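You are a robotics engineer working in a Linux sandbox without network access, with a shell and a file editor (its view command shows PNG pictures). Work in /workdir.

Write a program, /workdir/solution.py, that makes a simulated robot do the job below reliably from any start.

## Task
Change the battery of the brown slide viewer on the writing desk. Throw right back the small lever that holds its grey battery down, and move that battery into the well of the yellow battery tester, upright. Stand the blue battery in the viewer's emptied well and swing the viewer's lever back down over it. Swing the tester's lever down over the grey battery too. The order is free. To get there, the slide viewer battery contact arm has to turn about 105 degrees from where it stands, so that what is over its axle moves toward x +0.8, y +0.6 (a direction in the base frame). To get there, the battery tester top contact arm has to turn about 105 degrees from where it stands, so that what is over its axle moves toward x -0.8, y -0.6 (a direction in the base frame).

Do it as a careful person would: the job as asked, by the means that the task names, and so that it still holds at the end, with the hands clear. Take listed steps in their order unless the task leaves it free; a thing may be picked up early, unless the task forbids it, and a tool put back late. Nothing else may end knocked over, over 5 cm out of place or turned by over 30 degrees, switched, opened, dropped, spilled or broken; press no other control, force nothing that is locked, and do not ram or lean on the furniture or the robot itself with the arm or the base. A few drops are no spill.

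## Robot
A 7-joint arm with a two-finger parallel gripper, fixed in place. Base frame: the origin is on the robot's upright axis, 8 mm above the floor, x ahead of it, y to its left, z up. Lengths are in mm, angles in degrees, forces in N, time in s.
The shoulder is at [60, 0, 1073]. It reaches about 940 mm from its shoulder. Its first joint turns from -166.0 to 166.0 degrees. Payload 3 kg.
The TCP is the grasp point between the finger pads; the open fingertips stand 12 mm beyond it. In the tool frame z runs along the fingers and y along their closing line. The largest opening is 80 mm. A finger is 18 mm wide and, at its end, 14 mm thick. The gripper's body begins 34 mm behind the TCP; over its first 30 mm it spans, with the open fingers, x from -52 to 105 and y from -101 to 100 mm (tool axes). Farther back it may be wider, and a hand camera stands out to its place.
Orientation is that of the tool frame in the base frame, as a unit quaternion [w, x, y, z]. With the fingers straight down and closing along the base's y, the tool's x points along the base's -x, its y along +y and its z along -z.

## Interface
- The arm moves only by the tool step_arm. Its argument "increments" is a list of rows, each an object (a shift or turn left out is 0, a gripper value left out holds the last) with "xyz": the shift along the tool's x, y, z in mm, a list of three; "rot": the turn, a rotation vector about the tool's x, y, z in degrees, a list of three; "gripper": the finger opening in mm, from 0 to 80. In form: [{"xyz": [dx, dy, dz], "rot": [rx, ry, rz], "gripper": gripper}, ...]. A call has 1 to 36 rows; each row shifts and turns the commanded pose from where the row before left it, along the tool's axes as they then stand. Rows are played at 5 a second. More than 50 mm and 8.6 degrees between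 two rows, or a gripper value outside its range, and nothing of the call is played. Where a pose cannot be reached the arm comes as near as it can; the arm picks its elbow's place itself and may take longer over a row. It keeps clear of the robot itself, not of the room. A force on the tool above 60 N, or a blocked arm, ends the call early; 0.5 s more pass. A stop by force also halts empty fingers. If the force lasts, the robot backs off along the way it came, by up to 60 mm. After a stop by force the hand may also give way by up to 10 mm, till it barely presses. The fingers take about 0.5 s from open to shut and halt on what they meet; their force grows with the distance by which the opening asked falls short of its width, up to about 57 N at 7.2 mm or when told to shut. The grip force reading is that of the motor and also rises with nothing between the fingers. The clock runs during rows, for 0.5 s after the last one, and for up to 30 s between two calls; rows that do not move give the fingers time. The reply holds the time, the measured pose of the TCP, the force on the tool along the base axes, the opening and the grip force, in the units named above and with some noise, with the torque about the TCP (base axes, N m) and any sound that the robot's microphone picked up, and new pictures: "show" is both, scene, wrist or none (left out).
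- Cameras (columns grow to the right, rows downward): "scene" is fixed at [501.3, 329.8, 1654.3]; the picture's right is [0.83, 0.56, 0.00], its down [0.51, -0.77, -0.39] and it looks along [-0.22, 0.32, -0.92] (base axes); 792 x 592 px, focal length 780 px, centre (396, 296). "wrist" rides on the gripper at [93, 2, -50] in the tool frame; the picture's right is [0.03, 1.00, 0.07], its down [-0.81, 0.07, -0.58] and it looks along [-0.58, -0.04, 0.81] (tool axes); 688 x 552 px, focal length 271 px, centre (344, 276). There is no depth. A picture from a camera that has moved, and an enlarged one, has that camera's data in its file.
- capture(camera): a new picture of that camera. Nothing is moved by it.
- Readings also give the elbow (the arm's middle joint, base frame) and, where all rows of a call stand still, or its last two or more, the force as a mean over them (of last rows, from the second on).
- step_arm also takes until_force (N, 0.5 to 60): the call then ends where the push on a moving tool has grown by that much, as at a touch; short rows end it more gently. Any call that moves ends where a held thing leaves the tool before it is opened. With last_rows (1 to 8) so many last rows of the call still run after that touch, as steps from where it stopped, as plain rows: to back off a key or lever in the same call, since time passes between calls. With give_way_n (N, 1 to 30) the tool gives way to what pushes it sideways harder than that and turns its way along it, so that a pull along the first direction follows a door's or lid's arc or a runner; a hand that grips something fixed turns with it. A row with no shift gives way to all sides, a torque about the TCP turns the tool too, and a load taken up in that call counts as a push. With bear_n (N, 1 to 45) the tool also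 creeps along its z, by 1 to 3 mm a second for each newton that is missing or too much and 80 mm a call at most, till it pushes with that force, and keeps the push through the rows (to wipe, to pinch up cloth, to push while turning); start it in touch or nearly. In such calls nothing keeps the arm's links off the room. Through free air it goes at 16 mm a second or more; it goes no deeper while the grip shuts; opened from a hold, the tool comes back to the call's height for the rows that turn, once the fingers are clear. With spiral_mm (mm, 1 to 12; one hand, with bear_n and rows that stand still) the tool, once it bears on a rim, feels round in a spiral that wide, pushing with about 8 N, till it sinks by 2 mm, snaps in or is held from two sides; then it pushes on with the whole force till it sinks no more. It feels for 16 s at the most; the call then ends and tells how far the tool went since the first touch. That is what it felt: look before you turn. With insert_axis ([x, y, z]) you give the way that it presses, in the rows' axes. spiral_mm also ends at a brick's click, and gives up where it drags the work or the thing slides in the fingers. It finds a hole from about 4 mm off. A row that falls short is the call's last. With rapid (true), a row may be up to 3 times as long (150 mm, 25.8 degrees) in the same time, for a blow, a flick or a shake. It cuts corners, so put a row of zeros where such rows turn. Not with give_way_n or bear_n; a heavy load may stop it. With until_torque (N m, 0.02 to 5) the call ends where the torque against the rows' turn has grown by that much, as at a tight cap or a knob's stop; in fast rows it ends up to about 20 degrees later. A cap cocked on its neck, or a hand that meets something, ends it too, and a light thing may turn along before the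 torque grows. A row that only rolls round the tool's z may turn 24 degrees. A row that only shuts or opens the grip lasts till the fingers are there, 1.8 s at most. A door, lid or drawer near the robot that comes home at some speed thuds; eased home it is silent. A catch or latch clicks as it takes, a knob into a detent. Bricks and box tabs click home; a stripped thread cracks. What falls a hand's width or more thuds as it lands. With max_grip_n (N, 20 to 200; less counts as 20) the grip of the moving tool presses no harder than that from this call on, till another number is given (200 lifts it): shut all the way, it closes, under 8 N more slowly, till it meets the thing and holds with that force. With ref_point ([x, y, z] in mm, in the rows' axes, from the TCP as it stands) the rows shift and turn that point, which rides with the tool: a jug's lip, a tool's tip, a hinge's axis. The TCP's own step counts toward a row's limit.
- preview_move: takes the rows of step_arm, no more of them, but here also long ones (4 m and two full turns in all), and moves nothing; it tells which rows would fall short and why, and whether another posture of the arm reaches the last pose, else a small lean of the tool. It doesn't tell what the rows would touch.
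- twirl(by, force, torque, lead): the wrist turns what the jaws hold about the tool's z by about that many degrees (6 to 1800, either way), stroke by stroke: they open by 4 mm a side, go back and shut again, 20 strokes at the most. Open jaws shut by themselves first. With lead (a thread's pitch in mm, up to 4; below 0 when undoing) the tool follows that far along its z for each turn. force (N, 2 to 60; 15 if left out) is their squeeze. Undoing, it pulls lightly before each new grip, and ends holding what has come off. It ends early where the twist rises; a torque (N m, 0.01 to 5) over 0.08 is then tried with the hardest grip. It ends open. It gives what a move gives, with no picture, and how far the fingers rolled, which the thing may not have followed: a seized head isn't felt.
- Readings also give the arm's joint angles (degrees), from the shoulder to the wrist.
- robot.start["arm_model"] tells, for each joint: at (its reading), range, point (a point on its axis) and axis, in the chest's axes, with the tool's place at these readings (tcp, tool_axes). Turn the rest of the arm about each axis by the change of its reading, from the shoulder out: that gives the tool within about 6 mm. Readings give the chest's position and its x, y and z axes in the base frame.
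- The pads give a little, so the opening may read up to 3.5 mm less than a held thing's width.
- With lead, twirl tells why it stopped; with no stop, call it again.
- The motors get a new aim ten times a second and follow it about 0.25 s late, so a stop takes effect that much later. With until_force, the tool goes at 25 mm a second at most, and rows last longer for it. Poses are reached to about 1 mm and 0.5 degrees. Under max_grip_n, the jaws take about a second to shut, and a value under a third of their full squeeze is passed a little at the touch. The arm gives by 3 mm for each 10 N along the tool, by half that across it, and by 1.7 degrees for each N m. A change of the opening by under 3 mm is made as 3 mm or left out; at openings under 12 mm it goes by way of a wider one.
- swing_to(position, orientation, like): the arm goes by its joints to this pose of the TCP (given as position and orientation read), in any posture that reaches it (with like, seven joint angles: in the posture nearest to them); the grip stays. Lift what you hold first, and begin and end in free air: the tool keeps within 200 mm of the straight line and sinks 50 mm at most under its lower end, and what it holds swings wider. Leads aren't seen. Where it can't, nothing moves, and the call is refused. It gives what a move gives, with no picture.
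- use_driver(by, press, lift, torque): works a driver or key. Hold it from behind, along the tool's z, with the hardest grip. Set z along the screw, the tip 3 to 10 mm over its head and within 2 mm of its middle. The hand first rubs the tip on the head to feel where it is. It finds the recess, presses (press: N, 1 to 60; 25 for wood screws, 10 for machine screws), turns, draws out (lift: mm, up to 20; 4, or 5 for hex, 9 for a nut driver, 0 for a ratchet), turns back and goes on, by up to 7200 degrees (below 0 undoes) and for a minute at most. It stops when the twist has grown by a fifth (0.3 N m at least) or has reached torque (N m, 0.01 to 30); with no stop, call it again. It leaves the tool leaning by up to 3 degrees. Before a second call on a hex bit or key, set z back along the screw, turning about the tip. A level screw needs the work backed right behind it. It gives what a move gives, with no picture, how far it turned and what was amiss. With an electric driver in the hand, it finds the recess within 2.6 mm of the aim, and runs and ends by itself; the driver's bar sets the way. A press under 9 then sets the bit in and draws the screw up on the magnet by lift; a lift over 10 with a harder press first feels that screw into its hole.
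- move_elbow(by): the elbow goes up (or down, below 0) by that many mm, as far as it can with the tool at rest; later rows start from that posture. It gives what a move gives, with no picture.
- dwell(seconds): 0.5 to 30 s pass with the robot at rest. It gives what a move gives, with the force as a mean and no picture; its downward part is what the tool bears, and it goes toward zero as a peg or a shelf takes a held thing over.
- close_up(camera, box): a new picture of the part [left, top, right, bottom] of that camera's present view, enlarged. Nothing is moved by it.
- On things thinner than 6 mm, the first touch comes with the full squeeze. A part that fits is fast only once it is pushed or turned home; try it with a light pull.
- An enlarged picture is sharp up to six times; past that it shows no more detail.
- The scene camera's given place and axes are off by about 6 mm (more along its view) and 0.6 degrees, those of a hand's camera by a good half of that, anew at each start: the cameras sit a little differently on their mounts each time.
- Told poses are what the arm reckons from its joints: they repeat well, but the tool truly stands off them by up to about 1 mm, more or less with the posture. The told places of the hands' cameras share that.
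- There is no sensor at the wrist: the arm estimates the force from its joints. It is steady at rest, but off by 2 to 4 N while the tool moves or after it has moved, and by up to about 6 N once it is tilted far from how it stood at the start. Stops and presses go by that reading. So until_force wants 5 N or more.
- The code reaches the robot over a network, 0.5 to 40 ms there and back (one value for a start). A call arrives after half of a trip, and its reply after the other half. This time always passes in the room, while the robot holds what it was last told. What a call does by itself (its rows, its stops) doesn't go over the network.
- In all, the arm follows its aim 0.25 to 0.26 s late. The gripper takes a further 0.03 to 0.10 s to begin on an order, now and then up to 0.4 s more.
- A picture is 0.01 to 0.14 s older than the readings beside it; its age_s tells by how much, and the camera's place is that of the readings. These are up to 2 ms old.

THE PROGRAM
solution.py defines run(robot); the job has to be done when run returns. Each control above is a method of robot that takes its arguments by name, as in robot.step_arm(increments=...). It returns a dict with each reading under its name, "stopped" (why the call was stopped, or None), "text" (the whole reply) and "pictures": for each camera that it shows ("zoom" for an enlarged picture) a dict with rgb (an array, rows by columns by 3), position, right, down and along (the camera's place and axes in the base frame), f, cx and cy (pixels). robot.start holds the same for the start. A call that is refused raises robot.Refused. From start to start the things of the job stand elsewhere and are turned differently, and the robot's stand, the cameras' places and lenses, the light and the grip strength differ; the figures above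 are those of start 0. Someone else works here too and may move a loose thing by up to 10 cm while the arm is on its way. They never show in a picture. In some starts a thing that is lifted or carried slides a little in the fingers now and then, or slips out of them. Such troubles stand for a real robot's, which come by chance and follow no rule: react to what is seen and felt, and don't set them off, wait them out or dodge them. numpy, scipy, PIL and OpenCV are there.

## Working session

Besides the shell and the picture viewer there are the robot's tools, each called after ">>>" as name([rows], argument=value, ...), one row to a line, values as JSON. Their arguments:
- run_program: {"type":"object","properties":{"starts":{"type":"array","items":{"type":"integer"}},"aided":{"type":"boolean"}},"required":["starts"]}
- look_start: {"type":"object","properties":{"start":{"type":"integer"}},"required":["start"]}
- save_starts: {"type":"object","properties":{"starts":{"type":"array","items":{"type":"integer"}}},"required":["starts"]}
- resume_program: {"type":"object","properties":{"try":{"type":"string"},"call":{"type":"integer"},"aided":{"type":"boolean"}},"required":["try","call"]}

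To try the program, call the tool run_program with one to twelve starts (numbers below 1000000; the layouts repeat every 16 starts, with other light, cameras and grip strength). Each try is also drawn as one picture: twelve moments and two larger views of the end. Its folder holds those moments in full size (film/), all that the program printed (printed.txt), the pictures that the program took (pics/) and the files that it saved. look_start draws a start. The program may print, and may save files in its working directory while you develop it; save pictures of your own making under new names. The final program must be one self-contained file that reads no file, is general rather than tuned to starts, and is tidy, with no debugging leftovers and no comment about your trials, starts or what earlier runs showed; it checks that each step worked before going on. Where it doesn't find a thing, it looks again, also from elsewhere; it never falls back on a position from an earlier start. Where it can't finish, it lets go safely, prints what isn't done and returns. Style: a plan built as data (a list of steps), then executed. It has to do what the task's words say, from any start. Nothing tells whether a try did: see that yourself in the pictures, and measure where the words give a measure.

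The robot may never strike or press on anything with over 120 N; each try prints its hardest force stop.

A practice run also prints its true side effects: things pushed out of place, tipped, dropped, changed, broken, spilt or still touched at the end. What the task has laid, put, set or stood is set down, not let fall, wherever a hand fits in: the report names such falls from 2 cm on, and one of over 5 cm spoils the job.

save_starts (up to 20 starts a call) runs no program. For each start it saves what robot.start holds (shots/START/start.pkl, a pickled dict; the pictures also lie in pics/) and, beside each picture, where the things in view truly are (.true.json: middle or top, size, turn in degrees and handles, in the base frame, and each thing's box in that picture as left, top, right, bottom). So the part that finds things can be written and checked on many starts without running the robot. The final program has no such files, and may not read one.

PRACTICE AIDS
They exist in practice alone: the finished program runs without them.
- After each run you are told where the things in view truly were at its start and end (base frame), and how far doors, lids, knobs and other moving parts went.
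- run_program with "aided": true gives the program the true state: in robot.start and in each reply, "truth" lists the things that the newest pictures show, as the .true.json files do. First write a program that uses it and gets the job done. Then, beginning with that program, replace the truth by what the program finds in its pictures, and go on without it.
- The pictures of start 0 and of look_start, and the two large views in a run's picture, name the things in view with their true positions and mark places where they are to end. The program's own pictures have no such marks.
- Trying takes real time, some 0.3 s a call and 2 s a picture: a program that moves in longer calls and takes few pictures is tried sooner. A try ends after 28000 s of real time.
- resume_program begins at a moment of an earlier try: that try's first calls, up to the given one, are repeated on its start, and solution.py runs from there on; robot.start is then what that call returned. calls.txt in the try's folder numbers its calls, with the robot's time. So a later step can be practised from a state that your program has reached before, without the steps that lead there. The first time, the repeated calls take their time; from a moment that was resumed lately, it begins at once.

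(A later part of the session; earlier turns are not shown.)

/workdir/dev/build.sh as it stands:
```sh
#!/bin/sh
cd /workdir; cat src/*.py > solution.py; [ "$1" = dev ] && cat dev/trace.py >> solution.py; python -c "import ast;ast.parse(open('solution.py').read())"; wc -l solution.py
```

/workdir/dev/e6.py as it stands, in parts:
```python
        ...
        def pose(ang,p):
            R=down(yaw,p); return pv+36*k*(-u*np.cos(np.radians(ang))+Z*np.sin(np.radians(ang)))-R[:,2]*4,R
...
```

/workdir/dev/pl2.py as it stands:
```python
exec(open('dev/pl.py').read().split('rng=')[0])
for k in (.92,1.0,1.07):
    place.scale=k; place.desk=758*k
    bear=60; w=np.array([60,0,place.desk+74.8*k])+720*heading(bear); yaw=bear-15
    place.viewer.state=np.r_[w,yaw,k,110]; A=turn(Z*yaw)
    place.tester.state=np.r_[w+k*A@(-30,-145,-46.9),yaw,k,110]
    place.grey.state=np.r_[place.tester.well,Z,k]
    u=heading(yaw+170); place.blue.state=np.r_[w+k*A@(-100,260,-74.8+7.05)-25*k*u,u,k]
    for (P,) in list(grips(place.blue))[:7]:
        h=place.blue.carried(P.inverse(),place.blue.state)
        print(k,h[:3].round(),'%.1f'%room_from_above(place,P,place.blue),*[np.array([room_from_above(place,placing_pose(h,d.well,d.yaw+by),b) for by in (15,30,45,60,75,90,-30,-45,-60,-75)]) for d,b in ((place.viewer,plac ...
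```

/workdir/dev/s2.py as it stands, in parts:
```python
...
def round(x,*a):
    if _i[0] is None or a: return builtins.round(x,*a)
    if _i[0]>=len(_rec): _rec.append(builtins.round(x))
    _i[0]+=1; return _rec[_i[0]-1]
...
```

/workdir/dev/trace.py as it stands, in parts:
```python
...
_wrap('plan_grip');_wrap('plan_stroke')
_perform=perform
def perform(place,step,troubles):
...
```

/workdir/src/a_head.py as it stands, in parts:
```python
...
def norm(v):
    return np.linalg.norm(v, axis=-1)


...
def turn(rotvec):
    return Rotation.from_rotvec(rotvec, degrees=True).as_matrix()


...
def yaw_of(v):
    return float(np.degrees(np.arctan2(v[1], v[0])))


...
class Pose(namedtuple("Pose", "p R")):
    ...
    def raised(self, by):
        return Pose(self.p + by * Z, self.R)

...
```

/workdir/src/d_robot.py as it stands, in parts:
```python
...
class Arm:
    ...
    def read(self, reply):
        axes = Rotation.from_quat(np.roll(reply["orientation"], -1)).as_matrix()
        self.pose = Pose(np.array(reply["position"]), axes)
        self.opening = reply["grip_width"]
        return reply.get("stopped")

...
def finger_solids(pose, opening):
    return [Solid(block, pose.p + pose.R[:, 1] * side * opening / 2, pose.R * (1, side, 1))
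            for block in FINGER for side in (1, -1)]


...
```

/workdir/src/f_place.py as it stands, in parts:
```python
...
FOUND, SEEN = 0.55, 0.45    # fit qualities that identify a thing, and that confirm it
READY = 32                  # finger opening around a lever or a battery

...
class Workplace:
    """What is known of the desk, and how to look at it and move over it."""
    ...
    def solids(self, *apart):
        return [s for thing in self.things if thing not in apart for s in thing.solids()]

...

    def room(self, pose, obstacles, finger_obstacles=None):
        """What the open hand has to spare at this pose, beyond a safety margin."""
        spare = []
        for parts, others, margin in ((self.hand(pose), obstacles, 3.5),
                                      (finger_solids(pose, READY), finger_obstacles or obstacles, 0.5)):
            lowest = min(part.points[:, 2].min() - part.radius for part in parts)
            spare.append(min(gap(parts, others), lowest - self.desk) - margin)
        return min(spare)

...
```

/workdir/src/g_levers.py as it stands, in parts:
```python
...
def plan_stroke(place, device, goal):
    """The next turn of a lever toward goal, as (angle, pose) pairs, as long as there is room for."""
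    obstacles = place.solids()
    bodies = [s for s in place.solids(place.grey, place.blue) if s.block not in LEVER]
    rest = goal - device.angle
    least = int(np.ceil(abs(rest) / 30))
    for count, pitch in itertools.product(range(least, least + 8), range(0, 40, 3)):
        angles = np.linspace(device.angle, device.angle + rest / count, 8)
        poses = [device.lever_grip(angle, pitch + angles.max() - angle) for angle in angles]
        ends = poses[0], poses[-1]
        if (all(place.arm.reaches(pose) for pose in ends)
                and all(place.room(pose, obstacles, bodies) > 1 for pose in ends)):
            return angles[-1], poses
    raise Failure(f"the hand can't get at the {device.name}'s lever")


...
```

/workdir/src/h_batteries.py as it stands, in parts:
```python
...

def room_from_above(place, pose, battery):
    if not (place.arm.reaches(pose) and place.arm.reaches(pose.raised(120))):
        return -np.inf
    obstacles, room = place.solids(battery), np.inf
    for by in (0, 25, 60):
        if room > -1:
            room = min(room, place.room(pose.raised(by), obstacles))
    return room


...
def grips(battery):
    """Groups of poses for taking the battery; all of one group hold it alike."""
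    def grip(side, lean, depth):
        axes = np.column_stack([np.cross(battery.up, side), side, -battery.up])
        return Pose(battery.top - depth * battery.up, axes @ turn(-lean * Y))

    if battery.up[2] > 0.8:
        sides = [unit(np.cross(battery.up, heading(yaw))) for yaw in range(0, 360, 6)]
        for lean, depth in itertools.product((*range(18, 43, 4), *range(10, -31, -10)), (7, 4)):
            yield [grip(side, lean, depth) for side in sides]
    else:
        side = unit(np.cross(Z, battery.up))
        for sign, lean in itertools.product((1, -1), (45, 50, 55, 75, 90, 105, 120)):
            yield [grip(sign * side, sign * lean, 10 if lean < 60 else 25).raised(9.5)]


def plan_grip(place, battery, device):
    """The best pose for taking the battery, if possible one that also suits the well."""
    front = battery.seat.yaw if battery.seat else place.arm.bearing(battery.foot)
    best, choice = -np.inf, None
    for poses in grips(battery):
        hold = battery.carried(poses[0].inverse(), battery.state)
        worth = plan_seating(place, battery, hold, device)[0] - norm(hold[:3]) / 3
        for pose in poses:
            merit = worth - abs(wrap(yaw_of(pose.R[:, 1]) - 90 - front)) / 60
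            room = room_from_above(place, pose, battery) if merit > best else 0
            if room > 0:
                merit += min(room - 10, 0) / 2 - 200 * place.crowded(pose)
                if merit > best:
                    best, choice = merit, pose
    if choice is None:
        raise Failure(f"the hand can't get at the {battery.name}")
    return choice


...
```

```bash
cd /workdir && python - <<'E'
def sub(p,a,b):
    s=open(p).read(); assert s.count(a)==1,(p,a); open(p,'w').write(s.replace(a,b))
p='src/f_place.py'
sub(p,'READY = 32                  # finger opening around a lever or a battery','READY, LOOSE = 32, 22       # finger openings for taking hold, and for letting a battery go')
sub(p,'''def room(self, pose, obstacles, finger_obstacles=None):
        """What the open hand has''','''def room(self, pose, opening, obstacles, finger_obstacles):
        """What the hand has''')
sub(p,'(finger_solids(pose, READY), finger_obstacles or obstacles, 0.5)','(finger_solids(pose, opening), finger_obstacles, 0.5)')
sub('src/g_levers.py','place.room(pose, obstacles, bodies)','place.room(pose, READY, obstacles, bodies)')
p='src/h_batteries.py'
sub(p,'def room_from_above(place, pose, battery):','def room_from_above(place, pose, battery, opening=LOOSE + 4):')
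sub(p,'place.room(pose.raised(by), obstacles)','place.room(pose.raised(by), opening, obstacles, obstacles)')
sub(p,'room = room_from_above(place, pose, battery) if merit','room = room_from_above(place, pose, battery, READY) if merit')
sub(p,'''        for sign, lean in itertools.product((1, -1), (45, 50, 55, 75, 90, 105, 120)):
            yield [grip(sign * side, sign * lean, 10 if lean < 60 else 25).raised(9.5)]''','''        styles = ((46, 9), (46, 5), (54, 9), (54, 5), (75, 25), (90, 25), (108, 25))
        for sign, (lean, depth) in itertools.product((1, -1), styles):
            yield [grip(sign * side, sign * lean, depth).raised(9.7)]''')
sub('dev/trace.py',"_perform=perform","""_th=Workplace.track_hold
def track_hold(s):
    global best_fit
    _bf=best_fit; Q=[]; h0=s.hold.copy()
    def bf(f): r=_bf(f); Q.append(round(r.quality,2)); return r
    best_fit=bf
    try: _th(s)
    finally:
        best_fit=_bf; b=s.held; e=''
        try:
            t=min(_R[0].K['bs'],key=lambda t:norm(b.middle-t['centre'])); e=np.r_[(b.middle-t['centre'])@turn(Z*(yaw_of(s.arm.pose.R[:,1])-90)),t['tilt']]
        except Exception: pass
        print('  0 hold H q%.2f'%max(Q,default=0),np.array(Q)*100,b.foot,'tilt %.1f'%np.degrees(np.arccos(b.up[2])),'change',(s.hold-h0)[:3],'err',e)
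Workplace.track_hold=track_hold
_ch=Workplace.chart
def chart(s,near):
    r=_ch(s,near); print('  chart clutter',len(s.clutter),'bare',len(r))
    im=np.zeros((600,600,3),np.uint8); px=lambda p:(int(300-(p[1]-near[1])),int(300-(p[0]-near[0])))
    for p in r: cv2.circle(im,px(p),2,(0,255,0),-1)
    for so in s.solids():
        for p in so.points: cv2.circle(im,px(p),1,(255,255,255),-1)
    for p in sorted(s.clutter,key=lambda p:p[2]): cv2.circle(im,px(p),1,(int(max(0,255-2.5*(p[2]-s.desk))),60,int(min(255,2.5*(p[2]-s.desk)))),-1)
    cv2.imwrite('chart%d.png'%len(_R[0].log),im); return r
Workplace.chart=chart
_perform=perform""")
E
python dev/pl2.py | cut -c1-170 | awk 'NR%7>=1 && NR%7<=4'; sh dev/build.sh dev
```

```text
0.92 [20.  0. 33.] 0.7 [-15.3  -2.5  -5.6  -7.8 -10.8 -13.3 -35.2 -33.9 -19.   -8.5] [  5.5   5.1   1.5  -2.2  -4.7  -7.9 -19.2 -10.8 -20.  -29. ]
0.92 [23.  0. 36.] 0.7 [-15.3   0.1  -3.2  -5.   -6.9 -13.4 -35.  -33.5 -18.9  -5.5] [  8.9   5.1   1.6  -2.2  -4.3  -7.3 -15.4  -7.9 -20.  -29.6]
0.92 [24.  0. 30.] 0.6 [-17.1  -2.1  -4.6  -6.7  -7.8  -7.9 -39.4 -38.4 -22.8 -11.3] [  0.5   0.5   0.5  -2.2  -4.7  -7.9 -23.5 -21.6 -17.4 -23.8]
0.92 [28.  0. 32.] 0.6 [-17.1   1.   -1.9  -4.1  -5.   -7.8 -39.4 -38.4 -22.8  -9.2] [  4.5   4.5   1.5  -2.2  -4.7  -7.8 -23.5 -18.4 -14.2 -23.8]
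1.0 [23.  0. 36.] 1.2 [-17.3  -0.   -3.1  -5.3  -6.   -6.2 -42.3 -43.1 -26.1 -14.1] [  8.1   5.9   2.1  -1.7  -5.   -6.2 -12.1  -7.5 -10.4 -19.9]
1.0 [26.  0. 38.] 1.2 [-17.3   2.6  -0.7  -2.6  -4.7  -6.2 -38.4 -39.1 -26.1 -13.4] [  9.6   5.9   2.1  -1.5  -4.7  -6.2 -10.5  -4.6 -10.4 -19.9]
1.0 [28.  0. 32.] 1.2 [-19.1   0.4  -2.1  -4.2  -5.3  -6.2 -49.3 -48.3 -31.  -17.6] [  4.2   3.7   2.1  -1.4  -4.4  -6.2 -19.5 -19.3 -18.8 -19.9]
1.0 [31.  0. 34.] 1.2 [-19.1   3.5   0.7  -1.6  -5.3  -6.2 -49.3 -48.3 -30.9 -17.6] [  4.2   3.7   2.1  -1.6  -5.3  -6.2 -17.2 -16.1 -15.  -15.9]
1.07 [26.  0. 38.] 1.7 [-19.    2.2  -0.9  -3.1  -4.6  -6.8 -41.8 -42.1 -32.8 -20.6] [  7.1   6.7   2.7  -1.3  -4.6  -6.8  -5.5  -4.5  -2.  -11.5]
1.07 [28.  0. 41.] 1.7 [-19.    4.8   1.5  -1.6  -5.1  -6.8 -37.9 -38.1 -32.1 -20.1] [  9.2   6.7   2.7  -1.6  -5.1  -6.8  -3.6  -1.6  -2.  -11.5]
1.07 [31.  0. 34.] 1.6 [-20.8   1.5   0.1  -2.   -4.1  -6.8 -54.3 -55.1 -38.1 -23.1] [ -2.1  -2.6   2.7  -1.3  -4.1  -6.8 -13.6 -17.1 -16.4 -19.5]
1.07 [34.  0. 37.] 1.6 [-20.8   4.4   2.7  -1.3  -5.2  -6.8 -50.6 -51.1 -38.1 -22.9] [ -2.1  -2.6   2.7  -1.3  -5.2  -6.8 -11.4 -13.9 -13.2 -15.9]
1363 solution.py
```

>>> run_program(starts=[16,17,18,19,20,21,22,23,24,25,26,27], aided=true)

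```text
start 16: the program ran to its end; ended at 274 s after 277 calls; force stops 0; side effects: none; picture: runs/013_start16/film.png
truly, at the start (base frame, mm): slide viewer battery contact arm middle [472.0, 648.0, 846.0], turned to 2.3 degrees (shut 0.0, open 110.0); battery middle [473.0, 649.0, 817.0], turned -55.0 degrees; battery tester well top [549.0, 535.0, 748.0], turned -53.0 degrees; television stand middle [-191.0, 1646.0, 280.0], turned -48.0 degrees; battery tester top contact arm middle [571.0, 551.0, 819.0], turned to 110.0 degrees (shut 0.0, open 110.0); battery middle [225.0, 739.0, 745.0], turned -47.0 degrees; slide viewer battery well top [473.0, 649.0, 793.0], turned -55.0 degrees; slide viewer light button middle [387.0, 636.0, 829.0], slid to -0.0 (shut 0.0, open 3.0)
truly, at the end (base frame, mm): slide viewer battery contact arm middle [480.0, 650.0, 846.0], turned to 1.9 degrees (shut 0.0, open 110.0); battery middle [549.0, 536.0, 772.0], turned -55.0 degrees; battery tester well top [550.0, 537.0, 748.0], turned -54.0 degrees; television stand middle [-191.0, 1646.0, 280.0], turned -48.0 degrees; battery tester top contact arm middle [549.0, 536.0, 800.0], turned to 1.9 degrees (shut 0.0, open 110.0); battery middle [479.0, 650.0, 817.0], turned -90.0 degrees; slide viewer battery well top [481.0, 651.0, 793.0], turned -57.0 degrees; slide viewer light button middle [394.0, 640.0, 829.0], slid to -0.0 (shut 0.0, open 3.0)
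truly, parts that move: slide viewer battery contact arm turns from 0 (shut) to 110 (open) degrees: 2.3 at the start, 1 to 110 on the way, 1.9 at the end; battery tester top contact arm turns from 0 (shut) to 110 (open) degrees: 110 at the start, 0.7 to 110 on the way, 1.9 at the end; slide viewer light button slides from 0 (shut) to 3 (open) mm: -0 at the start, -0 to -0 on the way, -0 at the end; battery tester test button slides from 0 (shut) to 3 (open) mm: -0 at the start, -0 to -0 on the way, -0 at the end; adding machine plus button slides from 0 (shut) to 3 (open) mm: -0 at the start, -0 to -0 on the way, -0 at the end; answering machine play button slides from 0 (shut) to 3 (open) mm: -0 at the start, -0 to -0 on the way, -0 at the end; adding machine three button slides from 0 (shut) to 3 (open) mm: -0 at the start, -0 to -0 on the way, -0 at the end; adding machine two button slides from 0 (shut) to 3 (open) mm: -0 at the start, -0 to -0 on the way, -0 at the end

start 17: the program ran to its end; ended at 1058 s after 775 calls; force stops 0; side effects: none; picture: runs/013_start17/film.png
truly, at the start (base frame, mm): slide viewer battery contact arm middle [400.0, 700.0, 828.0], turned to 2.3 degrees (shut 0.0, open 110.0); battery middle [401.0, 701.0, 800.0], turned -32.0 degrees; battery tester well top [491.0, 579.0, 733.0], turned -58.0 degrees; battery tester top contact arm middle [512.0, 593.0, 802.0], turned to 110.0 degrees (shut 0.0, open 110.0); battery middle [272.0, 721.0, 730.0], turned -60.0 degrees; slide viewer battery well top [401.0, 701.0, 777.0], turned -32.0 degrees; slide viewer light button middle [329.0, 655.0, 812.0], slid to -0.0 (shut 0.0, open 3.0)
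truly, at the end (base frame, mm): slide viewer battery contact arm middle [415.0, 720.0, 846.0], turned to 110.0 degrees (shut 0.0, open 110.0); battery middle [491.0, 579.0, 757.0], turned -73.0 degrees; battery tester well top [491.0, 579.0, 733.0], turned -58.0 degrees; battery tester top contact arm middle [512.0, 593.0, 802.0], turned to 110.0 degrees (shut 0.0, open 110.0); battery middle [272.0, 721.0, 730.0], turned -60.0 degrees; slide viewer battery well top [401.0, 698.0, 777.0], turned -33.0 degrees; slide viewer light button middle [328.0, 654.0, 812.0], slid to -0.0 (shut 0.0, open 3.0)
truly, parts that move: slide viewer battery contact arm turns from 0 (shut) to 110 (open) degrees: 2.3 at the start, 2.1 to 110 on the way, 110 at the end; battery tester top contact arm turns from 0 (shut) to 110 (open) degrees: 110 at the start, 110 to 110 on the way, 110 at the end; slide viewer light button slides from 0 (shut) to 3 (open) mm: -0 at the start, -0 to -0 on the way, -0 at the end; battery tester test button slides from 0 (shut) to 3 (open) mm: -0 at the start, -0 to -0 on the way, -0 at the end; adding machine zero button slides from 0 (shut) to 3 (open) mm: -0 at the start, -0 to -0 on the way, -0 at the end; adding machine plus button slides from 0 (shut) to 3 (open) mm: -0 at the start, -0 to -0 on the way, -0 at the end; adding machine three button slides from 0 (shut) to 3 (open) mm: -0 at the start, -0 to -0 on the way, -0 at the end; adding machine minus button slides from 0 (shut) to 3 (open) mm: -0 at the start, -0 to -0 on the way, -0 at the end

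start 18: the program ran to its end; ended at 1233 s after 766 calls; force stops 0; side effects: none; picture: runs/013_start18/film.png
truly, at the start (base frame, mm): slide viewer battery contact arm middle [452.0, 620.0, 852.0], turned to 1.7 degrees (shut 0.0, open 110.0); battery middle [453.0, 621.0, 823.0], turned -42.0 degrees; battery tester well top [499.0, 486.0, 754.0], turned -64.0 degrees; battery tester top contact arm middle [523.0, 498.0, 825.0], turned to 110.0 degrees (shut 0.0, open 110.0); battery middle [239.0, 718.0, 752.0], turned 69.0 degrees; slide viewer battery well top [453.0, 621.0, 799.0], turned -42.0 degrees; slide viewer light button middle [372.0, 587.0, 835.0], slid to -0.0 (shut 0.0, open 3.0); battery tester test button middle [443.0, 458.0, 756.0], slid to -0.0 (shut 0.0, open 3.0); slide viewer middle [391.0, 609.0, 788.0], turned -42.0 degrees; battery tester middle [473.0, 473.0, 765.0], turned -64.0 degrees
truly, at the end (base frame, mm): slide viewer battery contact arm middle [472.0, 641.0, 870.0], turned to 110.0 degrees (shut 0.0, open 110.0); battery middle [522.0, 324.0, 752.0], turned -54.0 degrees; battery tester well top [499.0, 486.0, 754.0], turned -64.0 degrees; battery tester top contact arm middle [523.0, 498.0, 825.0], turned to 110.0 degrees (shut 0.0, open 110.0); battery middle [239.0, 718.0, 752.0], turned 69.0 degrees; slide viewer battery well top [455.0, 622.0, 799.0], turned -41.0 degrees; slide viewer light button middle [374.0, 588.0, 835.0], slid to -0.0 (shut 0.0, open 3.0); battery tester test button middle [443.0, 458.0, 756.0], slid to -0.0 (shut 0.0, open 3.0); slide viewer middle [393.0, 610.0, 788.0], turned -41.0 degrees; battery tester middle [473.0, 473.0, 765.0], turned -64.0 degrees
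truly, parts that move: slide viewer battery contact arm turns from 0 (shut) to 110 (open) degrees: 1.7 at the start, 1.4 to 110 on the way, 110 at the end; battery tester top contact arm turns from 0 (shut) to 110 (open) degrees: 110 at the start, 110 to 110 on the way, 110 at the end; slide viewer light button slides from 0 (shut) to 3 (open) mm: -0 at the start, -0 to -0 on the way, -0 at the end; battery tester test button slides from 0 (shut) to 3 (open) mm: -0 at the start, -0 to -0 on the way, -0 at the end; adding machine plus button slides from 0 (shut) to 3 (open) mm: -0 at the start, -0 to -0 on the way, -0 at the end; adding machine three button slides from 0 (shut) to 3 (open) mm: -0 at the start, -0 to -0 on the way, -0 at the end; adding machine minus button slides from 0 (shut) to 3 (open) mm: -0 at the start, -0 to -0 on the way, -0 at the end; adding machine zero button slides from 0 (shut) to 3 (open) mm: -0 at the start, -0 to -0 on the way, -0 at the end

start 19: the program ran to its end; ended at 288 s after 280 calls; force stops 0; side effects: none; picture: runs/013_start19/film.png
truly, at the start (base frame, mm): slide viewer battery contact arm middle [355.0, 622.0, 822.0], turned to 2.0 degrees (shut 0.0, open 110.0); battery middle [355.0, 623.0, 794.0], turned -46.0 degrees; battery tester well top [423.0, 518.0, 727.0], turned -26.0 degrees; battery tester top contact arm middle [434.0, 542.0, 795.0], turned to 110.0 degrees (shut 0.0, open 110.0); battery middle [200.0, 697.0, 724.0], turned -170.0 degrees; slide viewer battery well top [356.0, 623.0, 771.0], turned -46.0 degrees; slide viewer light button middle [275.0, 596.0, 805.0], slid to -0.0 (shut 0.0, open 3.0); battery tester test button middle [396.0, 463.0, 728.0], slid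 to -0.0 (shut 0.0, open 3.0); battery tester middle [410.0, 492.0, 737.0], turned -26.0 degrees; slide viewer middle [295.0, 616.0, 759.0], turned -46.0 degrees; rubber stamp middle [536.0, 586.0, 737.0], turned -42.0 degrees; adding machine plus button middle [474.0, 671.0, 740.0], slid to -0.0 (shut 0.0, open 3.0); adding machine three button middle [446.0, 696.0, 740.0], slid to -0.0 (shut 0.0, open 3.0); index card middle [587.0, 490.0, 702.0], turned -42.0 degrees; adding machine zero button middle [366.0, 719.0, 740.0], slid to -0.0 (shut 0.0, open 3.0); adding machine two button middle [418.0, 721.0, 740.0], slid to -0.0 (shut 0.0, open 3.0)
truly, at the end (base frame, mm): slide viewer battery contact arm middle [363.0, 627.0, 821.0], turned to 1.8 degrees (shut 0.0, open 110.0); battery middle [423.0, 522.0, 750.0], turned -35.0 degrees; battery tester well top [422.0, 520.0, 727.0], turned -25.0 degrees; battery tester top contact arm middle [422.0, 519.0, 778.0], turned to 1.8 degrees (shut 0.0, open 110.0); battery middle [363.0, 628.0, 794.0], turned -135.0 degrees; slide viewer battery well top [364.0, 628.0, 771.0], turned -47.0 degrees; slide viewer light button middle [283.0, 603.0, 805.0], slid to -0.0 (shut 0.0, open 3.0); battery tester test button middle [396.0, 465.0, 728.0], slid to -0.0 (shut 0.0, open 3.0); battery tester middle [410.0, 494.0, 737.0], turned -25.0 degrees; slide viewer middle [304.0, 622.0, 759.0], turned -47.0 degrees; rubber stamp middle [536.0, 586.0, 737.0], turned -42.0 degrees; adding machine plus button middle [474.0, 671.0, 740.0], slid to -0.0 (shut 0.0, open 3.0); adding machine three button middle [446.0, 696.0, 740.0], slid to -0.0 (shut 0.0, open 3.0); index card middle [587.0, 490.0, 702.0], turned -42.0 degrees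; adding machine zero button middle [366.0, 719.0, 740.0], slid to -0.0 (shut 0.0, open 3.0); adding machine two button middle [418.0, 721.0, 740.0], slid to -0.0 (shut 0.0, open 3.0)
truly, parts that move: slide viewer battery contact arm turns from 0 (shut) to 110 (open) degrees: 2 at the start, 0.5 to 110 on the way, 1.8 at the end; battery tester top contact arm turns from 0 (shut) to 110 (open) degrees: 110 at the start, 0.4 to 110 on the way, 1.8 at the end; slide viewer light button slides from 0 (shut) to 3 (open) mm: -0 at the start, -0 to -0 on the way, -0 at the end; battery tester test button slides from 0 (shut) to 3 (open) mm: -0 at the start, -0 to -0 on the way, -0 at the end; adding machine plus button slides from 0 (shut) to 3 (open) mm: -0 at the start, -0 to -0 on the way, -0 at the end; adding machine three button slides from 0 (shut) to 3 (open) mm: -0 at the start, -0 to -0 on the way, -0 at the end; adding machine zero button slides from 0 (shut) to 3 (open) mm: -0 at the start, -0 to -0 on the way, -0 at the end; adding machine two button slides from 0 (shut) to 3 (open) mm: -0 at the start, -0 to -0 on the way, -0 at the end

start 20: the program ran to its end; ended at 299 s after 282 calls; force stops 0; side effects: none; picture: runs/013_start20/film.png
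truly, at the start (base frame, mm): slide viewer battery contact arm middle [422.0, 621.0, 828.0], turned to 2.2 degrees (shut 0.0, open 110.0); battery middle [422.0, 622.0, 801.0], turned -36.0 degrees; battery tester well top [495.0, 505.0, 734.0], turned -64.0 degrees; television stand middle [-253.0, 1558.0, 280.0], turned -46.0 degrees; battery tester top contact arm middle [518.0, 516.0, 802.0], turned to 110.0 degrees (shut 0.0, open 110.0); battery middle [221.0, 606.0, 731.0], turned 168.0 degrees; slide viewer battery well top [422.0, 622.0, 777.0], turned -36.0 degrees
truly, at the end (base frame, mm): slide viewer battery contact arm middle [426.0, 625.0, 828.0], turned to 2.1 degrees (shut 0.0, open 110.0); battery middle [497.0, 508.0, 757.0], turned -98.0 degrees; battery tester well top [499.0, 508.0, 734.0], turned -63.0 degrees; television stand middle [-253.0, 1558.0, 280.0], turned -46.0 degrees; battery tester top contact arm middle [498.0, 508.0, 784.0], turned to 1.8 degrees (shut 0.0, open 110.0); battery middle [425.0, 626.0, 801.0], turned -180.0 degrees; slide viewer battery well top [427.0, 626.0, 777.0], turned -36.0 degrees
truly, parts that move: slide viewer battery contact arm turns from 0 (shut) to 110 (open) degrees: 2.2 at the start, 0.8 to 110 on the way, 2.1 at the end; battery tester top contact arm turns from 0 (shut) to 110 (open) degrees: 110 at the start, 0.6 to 110 on the way, 1.8 at the end; slide viewer light button slides from 0 (shut) to 3 (open) mm: -0 at the start, -0 to -0 on the way, -0 at the end; battery tester test button slides from 0 (shut) to 3 (open) mm: -0 at the start, -0 to -0 on the way, -0 at the end; adding machine zero button slides from 0 (shut) to 3 (open) mm: -0 at the start, -0 to -0 on the way, -0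 at the end; adding machine plus button slides from 0 (shut) to 3 (open) mm: -0 at the start, -0 to -0 on the way, -0 at the end; adding machine three button slides from 0 (shut) to 3 (open) mm: -0 at the start, -0 to -0 on the way, -0 at the end; adding machine two button slides from 0 (shut) to 3 (open) mm: -0 at the start, -0 to -0 on the way, -0 at the end

start 21: the program ran to its end; ended at 372 s after 345 calls; force stops 0; side effects: none; picture: runs/013_start21/film.png
truly, at the start (base frame, mm): slide viewer battery contact arm middle [359.0, 647.0, 832.0], turned to 2.2 degrees (shut 0.0, open 110.0); battery middle [359.0, 648.0, 805.0], turned -54.0 degrees; battery tester well top [448.0, 552.0, 738.0], turned -51.0 degrees; television stand middle [-353.0, 1577.0, 284.0], turned -44.0 degrees; battery tester top contact arm middle [468.0, 568.0, 806.0], turned to 110.0 degrees (shut 0.0, open 110.0); battery middle [233.0, 727.0, 735.0], turned -80.0 degrees; slide viewer battery well top [360.0, 648.0, 781.0], turned -54.0 degrees
truly, at the end (base frame, mm): slide viewer battery contact arm middle [366.0, 648.0, 832.0], turned to 2.2 degrees (shut 0.0, open 110.0); battery middle [448.0, 553.0, 761.0], turned -67.0 degrees; battery tester well top [450.0, 553.0, 738.0], turned -51.0 degrees; television stand middle [-353.0, 1577.0, 284.0], turned -44.0 degrees; battery tester top contact arm middle [449.0, 552.0, 789.0], turned to 1.9 degrees (shut 0.0, open 110.0); battery middle [365.0, 650.0, 805.0], turned -7.0 degrees; slide viewer battery well top [367.0, 649.0, 781.0], turned -55.0 degrees
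truly, parts that move: slide viewer battery contact arm turns from 0 (shut) to 110 (open) degrees: 2.2 at the start, 0.9 to 110 on the way, 2.2 at the end; battery tester top contact arm turns from 0 (shut) to 110 (open) degrees: 110 at the start, 0 to 110 on the way, 1.9 at the end; slide viewer light button slides from 0 (shut) to 3 (open) mm: -0 at the start, -0 to -0 on the way, -0 at the end; battery tester test button slides from 0 (shut) to 3 (open) mm: -0 at the start, -0 to -0 on the way, -0 at the end; adding machine zero button slides from 0 (shut) to 3 (open) mm: -0 at the start, -0 to -0 on the way, -0 at the end; adding machine plus button slides from 0 (shut) to 3 (open) mm: -0 at the start, -0 to -0 on the way, -0 at the end; adding machine three button slides from 0 (shut) to 3 (open) mm: -0 at the start, -0 to -0 on the way, -0 at the end; adding machine two button slides from 0 (shut) to 3 (open) mm: -0 at the start, -0 to -0 on the way, -0 at the end

start 22: the program ran to its end; ended at 299 s after 276 calls; force stops 0; side effects: none; picture: runs/013_start22/film.png
truly, at the start (base frame, mm): slide viewer battery contact arm middle [442.0, 619.0, 944.0], turned to 2.3 degrees (shut 0.0, open 110.0); battery middle [443.0, 620.0, 913.0], turned -53.0 degrees; battery tester well top [511.0, 489.0, 837.0], turned -60.0 degrees; battery tester top contact arm middle [537.0, 503.0, 915.0], turned to 110.0 degrees (shut 0.0, open 110.0); battery middle [145.0, 665.0, 834.0], turned 3.0 degrees; slide viewer battery well top [443.0, 620.0, 887.0], turned -53.0 degrees; battery tester test button middle [451.0, 454.0, 839.0], slid to -0.0 (shut 0.0, open 3.0); battery tester middle [483.0, 472.0, 849.0], turned -60.0 degrees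; slide viewer light button middle [348.0, 602.0, 926.0], slid to -0.0 (shut 0.0, open 3.0); slide viewer middle [374.0, 621.0, 874.0], turned -53.0 degrees
truly, at the end (base frame, mm): slide viewer battery contact arm middle [449.0, 622.0, 944.0], turned to 2.1 degrees (shut 0.0, open 110.0); battery middle [509.0, 487.0, 863.0], turned -60.0 degrees; battery tester well top [511.0, 489.0, 837.0], turned -60.0 degrees; battery tester top contact arm middle [509.0, 489.0, 895.0], turned to 2.0 degrees (shut 0.0, open 110.0); battery middle [449.0, 622.0, 913.0], turned -51.0 degrees; slide viewer battery well top [450.0, 623.0, 887.0], turned -54.0 degrees; battery tester test button middle [450.0, 455.0, 839.0], slid to -0.0 (shut 0.0, open 3.0); battery tester middle [483.0, 473.0, 849.0], turned -60.0 degrees; slide viewer light button middle [355.0, 605.0, 926.0], slid to -0.0 (shut 0.0, open 3.0); slide viewer middle [381.0, 624.0, 874.0], turned -54.0 degrees
truly, parts that move: slide viewer battery contact arm turns from 0 (shut) to 110 (open) degrees: 2.3 at the start, 0.9 to 110 on the way, 2.1 at the end; battery tester top contact arm turns from 0 (shut) to 110 (open) degrees: 110 at the start, 1.1 to 110 on the way, 2 at the end; battery tester test button slides from 0 (shut) to 3 (open) mm: -0 at the start, -0 to -0 on the way, -0 at the end; slide viewer light button slides from 0 (shut) to 3 (open) mm: -0 at the start, -0 to -0 on the way, -0 at the end; adding machine plus button slides from 0 (shut) to 3 (open) mm: -0 at the start, -0 to -0 on the way, -0 at the end; adding machine three button slides from 0 (shut) to 3 (open) mm: -0 at the start, -0 to -0 on the way, -0 at the end; adding machine zero button slides from 0 (shut) to 3 (open)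 mm: -0 at the start, -0 to -0 on the way, -0 at the end; writing desk pencil drawer slides from 0 (shut) to 304 (open) mm: 0 at the start, 0 to 0 on the way, 0 at the end

start 23: the program ran to its end; ended at 285 s after 284 calls; force stops 0; side effects: none; picture: runs/013_start23/film.png
truly, at the start (base frame, mm): slide viewer battery contact arm middle [370.0, 674.0, 828.0], turned to 1.9 degrees (shut 0.0, open 110.0); battery middle [371.0, 675.0, 801.0], turned -36.0 degrees; battery tester well top [453.0, 558.0, 734.0], turned -59.0 degrees; battery tester top contact arm middle [475.0, 571.0, 802.0], turned to 110.0 degrees (shut 0.0, open 110.0); battery middle [175.0, 658.0, 731.0], turned -44.0 degrees; slide viewer battery well top [371.0, 675.0, 777.0], turned -36.0 degrees; slide viewer light button middle [296.0, 636.0, 812.0], slid to -0.0 (shut 0.0, open 3.0); slide viewer middle [313.0, 658.0, 766.0], turned -36.0 degrees; battery tester test button middle [400.0, 526.0, 735.0], slid to -0.0 (shut 0.0, open 3.0)
truly, at the end (base frame, mm): slide viewer battery contact arm middle [375.0, 677.0, 828.0], turned to 1.6 degrees (shut 0.0, open 110.0); battery middle [455.0, 558.0, 757.0], turned -59.0 degrees; battery tester well top [455.0, 558.0, 734.0], turned -60.0 degrees; battery tester top contact arm middle [454.0, 557.0, 784.0], turned to 1.9 degrees (shut 0.0, open 110.0); battery middle [374.0, 677.0, 801.0], turned -32.0 degrees; slide viewer battery well top [375.0, 679.0, 777.0], turned -36.0 degrees; slide viewer light button middle [300.0, 639.0, 812.0], slid to -0.0 (shut 0.0, open 3.0); slide viewer middle [317.0, 662.0, 766.0], turned -36.0 degrees; battery tester test button middle [402.0, 527.0,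 735.0], slid to -0.0 (shut 0.0, open 3.0)
truly, parts that move: slide viewer battery contact arm turns from 0 (shut) to 110 (open) degrees: 1.9 at the start, 0.7 to 110 on the way, 1.6 at the end; battery tester top contact arm turns from 0 (shut) to 110 (open) degrees: 110 at the start, 0.5 to 110 on the way, 1.9 at the end; slide viewer light button slides from 0 (shut) to 3 (open) mm: -0 at the start, -0 to -0 on the way, -0 at the end; battery tester test button slides from 0 (shut) to 3 (open) mm: -0 at the start, -0 to -0 on the way, -0 at the end; adding machine zero button slides from 0 (shut) to 3 (open) mm: -0 at the start, -0 to -0 on the way, -0 at the end; adding machine three button slides from 0 (shut) to 3 (open) mm: -0 at the start, -0 to -0 on the way, -0 at the end; adding machine two button slides from 0 (shut) to 3 (open) mm: -0 at the start, -0 to -0 on the way, -0 at the end; adding machine plus button slides from 0 (shut) to 3 (open) mm: -0 at the start, -0 to -0 on the way, -0 at the end

start 24: the program ran to its end; ended at 295 s after 292 calls; force stops 0; side effects: none; picture: runs/013_start24/film.png
truly, at the start (base frame, mm): slide viewer battery contact arm middle [484.0, 631.0, 827.0], turned to 2.3 degrees (shut 0.0, open 110.0); battery middle [485.0, 631.0, 799.0], turned -40.0 degrees; battery tester well top [558.0, 500.0, 732.0], turned -59.0 degrees; television stand middle [-206.0, 1567.0, 278.0], turned -46.0 degrees; battery tester top contact arm middle [580.0, 513.0, 801.0], turned to 110.0 degrees (shut 0.0, open 110.0); battery middle [356.0, 699.0, 729.0], turned 149.0 degrees; slide viewer battery well top [485.0, 632.0, 776.0], turned -40.0 degrees; slide viewer light button middle [407.0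, 598.0, 810.0], slid to -0.0 (shut 0.0, open 3.0)
truly, at the end (base frame, mm): slide viewer battery contact arm middle [491.0, 634.0, 827.0], turned to 2.2 degrees (shut 0.0, open 110.0); battery middle [559.0, 501.0, 755.0], turned -78.0 degrees; battery tester well top [561.0, 502.0, 732.0], turned -60.0 degrees; television stand middle [-206.0, 1567.0, 278.0], turned -46.0 degrees; battery tester top contact arm middle [560.0, 502.0, 783.0], turned to 1.5 degrees (shut 0.0, open 110.0); battery middle [490.0, 635.0, 799.0], turned -150.0 degrees; slide viewer battery well top [492.0, 635.0, 776.0], turned -39.0 degrees; slide viewer light button middle [415.0, 600.0, 810.0], slid to -0.0 (shut 0.0, open 3.0)
truly, parts that move: slide viewer battery contact arm turns from 0 (shut) to 110 (open) degrees: 2.3 at the start, 1.7 to 109.8 on the way, 2.2 at the end; battery tester top contact arm turns from 0 (shut) to 110 (open) degrees: 110 at the start, 1 to 110 on the way, 1.5 at the end; slide viewer light button slides from 0 (shut) to 3 (open) mm: -0 at the start, -0 to -0 on the way, -0 at the end; battery tester test button slides from 0 (shut) to 3 (open) mm: -0 at the start, -0 to -0 on the way, -0 at the end; adding machine zero button slides from 0 (shut) to 3 (open) mm: -0 at the start, -0 to -0 on the way, -0 at the end; adding machine one button slides from 0 (shut) to 3 (open) mm: -0 at the start, -0 to -0 on the way, -0 at the end; adding machine three button slides from 0 (shut) to 3 (open) mm: -0 at the start, -0 to -0 on the way, -0 at the end; adding machine two button slides from 0 (shut) to 3 (open) mm: -0 at the start, -0 to -0 on the way, -0 at the end

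start 25: the program ran to its end; ended at 343 s after 327 calls; force stops 0; side effects: none; picture: runs/013_start25/film.png
truly, at the start (base frame, mm): slide viewer battery contact arm middle [438.0, 589.0, 970.0], turned to 2.4 degrees (shut 0.0, open 110.0); battery middle [439.0, 590.0, 938.0], turned -50.0 degrees; battery tester well top [518.0, 455.0, 860.0], turned -45.0 degrees; battery tester top contact arm middle [539.0, 476.0, 940.0], turned to 110.0 degrees (shut 0.0, open 110.0); battery middle [272.0, 658.0, 857.0], turned -66.0 degrees; slide viewer battery well top [439.0, 590.0, 911.0], turned -50.0 degrees; slide viewer light button middle [344.0, 566.0, 951.0], slid to -0.0 (shut 0.0, open 3.0); slide viewer middle [369.0, 587.0, 898.0], turned -50.0 degrees; battery tester test button middle [468.0, 405.0, 863.0], slid to -0.0 (shut 0.0, open 3.0); battery tester middle [495.0, 432.0, 873.0], turned -45.0 degrees; adding machine zero button middle [448.0, 692.0, 876.0], slid to -0.0 (shut 0.0, open 3.0); adding machine one button middle [477.0, 723.0, 876.0], slid to -0.0 (shut 0.0, open 3.0); adding machine two button middle [509.0, 693.0, 876.0], slid to -0.0 (shut 0.0, open 3.0); photo slide middle [321.0, 746.0, 832.0], turned -42.0 degrees; adding machine three button middle [540.0, 663.0, 876.0], slid to -0.0 (shut 0.0, open 3.0)
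truly, at the end (base frame, mm): slide viewer battery contact arm middle [440.0, 589.0, 970.0], turned to 2.0 degrees (shut 0.0, open 110.0); battery middle [519.0, 457.0, 887.0], turned -63.0 degrees; battery tester well top [519.0, 457.0, 860.0], turned -45.0 degrees; battery tester top contact arm middle [518.0, 456.0, 919.0], turned to 2.3 degrees (shut 0.0, open 110.0); battery middle [440.0, 591.0, 938.0], turned -7.0 degrees; slide viewer battery well top [441.0, 590.0, 911.0], turned -51.0 degrees; slide viewer light button middle [345.0, 569.0, 951.0], slid to -0.0 (shut 0.0, open 3.0); slide viewer middle [370.0, 589.0, 898.0], turned -51.0 degrees; battery tester test button middle [469.0, 406.0, 863.0], slid to -0.0 (shut 0.0, open 3.0); battery tester middle [496.0, 433.0, 873.0], turned -45.0 degrees; adding machine zero button middle [448.0, 692.0, 876.0], slid to -0.0 (shut 0.0, open 3.0); adding machine one button middle [477.0, 723.0, 876.0], slid to -0.0 (shut 0.0, open 3.0); adding machine two button middle [509.0, 693.0, 876.0], slid to -0.0 (shut 0.0, open 3.0); photo slide middle [321.0, 746.0, 832.0], turned -42.0 degrees; adding machine three button middle [540.0, 663.0, 876.0], slid to -0.0 (shut 0.0, open 3.0)
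truly, parts that move: slide viewer battery contact arm turns from 0 (shut) to 110 (open) degrees: 2.4 at the start, 1.1 to 110 on the way, 2 at the end; battery tester top contact arm turns from 0 (shut) to 110 (open) degrees: 110 at the start, 1 to 110 on the way, 2.3 at the end; slide viewer light button slides from 0 (shut) to 3 (open) mm: -0 at the start, -0 to -0 on the way, -0 at the end; battery tester test button slides from 0 (shut) to 3 (open) mm: -0 at the start, -0 to -0 on the way, -0 at the end; adding machine zero button slides from 0 (shut) to 3 (open) mm: -0 at the start, -0 to -0 on the way, -0 at the end; adding machine one button slides from 0 (shut) to 3 (open) mm: -0 at the start, -0 to -0 on the way, -0 at the end; adding machine two button slides from 0 (shut) to 3 (open) mm: -0 at the start, -0 to -0 on the way, -0 at the end; adding machine three button slides from 0 (shut) to 3 (open) mm: -0 at the start, -0 to -0 on the way, -0 at the end

start 26: the program ran to its end; ended at 275 s after 275 calls; force stops 0; side effects: none; picture: runs/013_start26/film.png
truly, at the start (base frame, mm): slide viewer battery contact arm middle [451.0, 666.0, 869.0], turned to 2.2 degrees (shut 0.0, open 110.0); battery middle [452.0, 667.0, 840.0], turned -44.0 degrees; battery tester well top [546.0, 535.0, 770.0], turned -60.0 degrees; television stand middle [-278.0, 1624.0, 296.0], turned -44.0 degrees; battery tester top contact arm middle [569.0, 549.0, 842.0], turned to 110.0 degrees (shut 0.0, open 110.0); battery middle [264.0, 663.0, 767.0], turned 103.0 degrees; slide viewer battery well top [452.0, 667.0, 816.0], turned -44.0 degrees
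truly, at the end (base frame, mm): slide viewer battery contact arm middle [460.0, 669.0, 869.0], turned to 1.9 degrees (shut 0.0, open 110.0); battery middle [544.0, 536.0, 794.0], turned -63.0 degrees; battery tester well top [546.0, 537.0, 770.0], turned -60.0 degrees; television stand middle [-278.0, 1624.0, 296.0], turned -44.0 degrees; battery tester top contact arm middle [545.0, 536.0, 823.0], turned to 1.9 degrees (shut 0.0, open 110.0); battery middle [459.0, 669.0, 840.0], turned 111.0 degrees; slide viewer battery well top [461.0, 670.0, 816.0], turned -46.0 degrees
truly, parts that move: slide viewer battery contact arm turns from 0 (shut) to 110 (open) degrees: 2.2 at the start, 0.8 to 110 on the way, 1.9 at the end; battery tester top contact arm turns from 0 (shut) to 110 (open) degrees: 110 at the start, 0.9 to 110 on the way, 1.9 at the end; slide viewer light button slides from 0 (shut) to 3 (open) mm: -0 at the start, -0 to -0 on the way, -0 at the end; battery tester test button slides from 0 (shut) to 3 (open) mm: -0 at the start, -0 to -0 on the way, -0 at the end; adding machine plus button slides from 0 (shut) to 3 (open) mm: -0 at the start, -0 to -0 on the way, -0 at the end; adding machine three button slides from 0 (shut) to 3 (open) mm: -0 at the start, -0 to -0 on the way, -0 at the end; adding machine zero button slides from 0 (shut) to 3 (open) mm: -0 at the start, -0 to -0 on the way, -0 at the end; adding machine two button slides from 0 (shut) to 3 (open) mm: -0 at the start, -0 to -0 on the way, -0 at the end

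start 27: the program ran to its end; ended at 355 s after 291 calls; force stops 0; side effects: none; picture: runs/013_start27/film.png
truly, at the start (base frame, mm): slide viewer battery contact arm middle [395.0, 611.0, 918.0], turned to 2.4 degrees (shut 0.0, open 110.0); battery middle [395.0, 612.0, 887.0], turned -36.0 degrees; battery tester well top [480.0, 497.0, 813.0], turned -34.0 degrees; television stand middle [-449.0, 1581.0, 309.0], turned -41.0 degrees; battery tester top contact arm middle [496.0, 521.0, 889.0], turned to 110.0 degrees (shut 0.0, open 110.0); battery middle [174.0, 614.0, 810.0], turned -36.0 degrees; slide viewer battery well top [396.0, 612.0, 862.0], turned -36.0 degrees
truly, at the end (base frame, mm): slide viewer battery contact arm middle [411.0, 637.0, 938.0], turned to 110.0 degrees (shut 0.0, open 110.0); battery middle [480.0, 498.0, 839.0], turned -33.0 degrees; battery tester well top [480.0, 497.0, 813.0], turned -34.0 degrees; television stand middle [-449.0, 1581.0, 309.0], turned -41.0 degrees; battery tester top contact arm middle [496.0, 521.0, 889.0], turned to 110.0 degrees (shut 0.0, open 110.0); battery middle [199.0, 598.0, 791.0], turned -126.0 degrees; slide viewer battery well top [395.0, 613.0, 862.0], turned -35.0 degrees
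truly, parts that move: slide viewer battery contact arm turns from 0 (shut) to 110 (open) degrees: 2.4 at the start, 2.4 to 110 on the way, 110 at the end; battery tester top contact arm turns from 0 (shut) to 110 (open) degrees: 110 at the start, 110 to 110 on the way, 110 at the end; slide viewer light button slides from 0 (shut) to 3 (open) mm: -0 at the start, -0 to -0 on the way, -0 at the end; battery tester test button slides from 0 (shut) to 3 (open) mm: -0 at the start, -0 to -0 on the way, -0 at the end; adding machine plus button slides from 0 (shut) to 3 (open) mm: -0 at the start, -0 to -0 on the way, -0 at the end; adding machine three button slides from 0 (shut) to 3 (open) mm: -0 at the start, -0 to -0 on the way, -0 at the end; adding machine minus button slides from 0 (shut) to 3 (open) mm: -0 at the start, -0 to -0 on the way, -0 at the end; adding machine zero button slides from 0 (shut) to 3 (open) mm: -0 at the start, -0 to -0 on the way, -0 at the end
```

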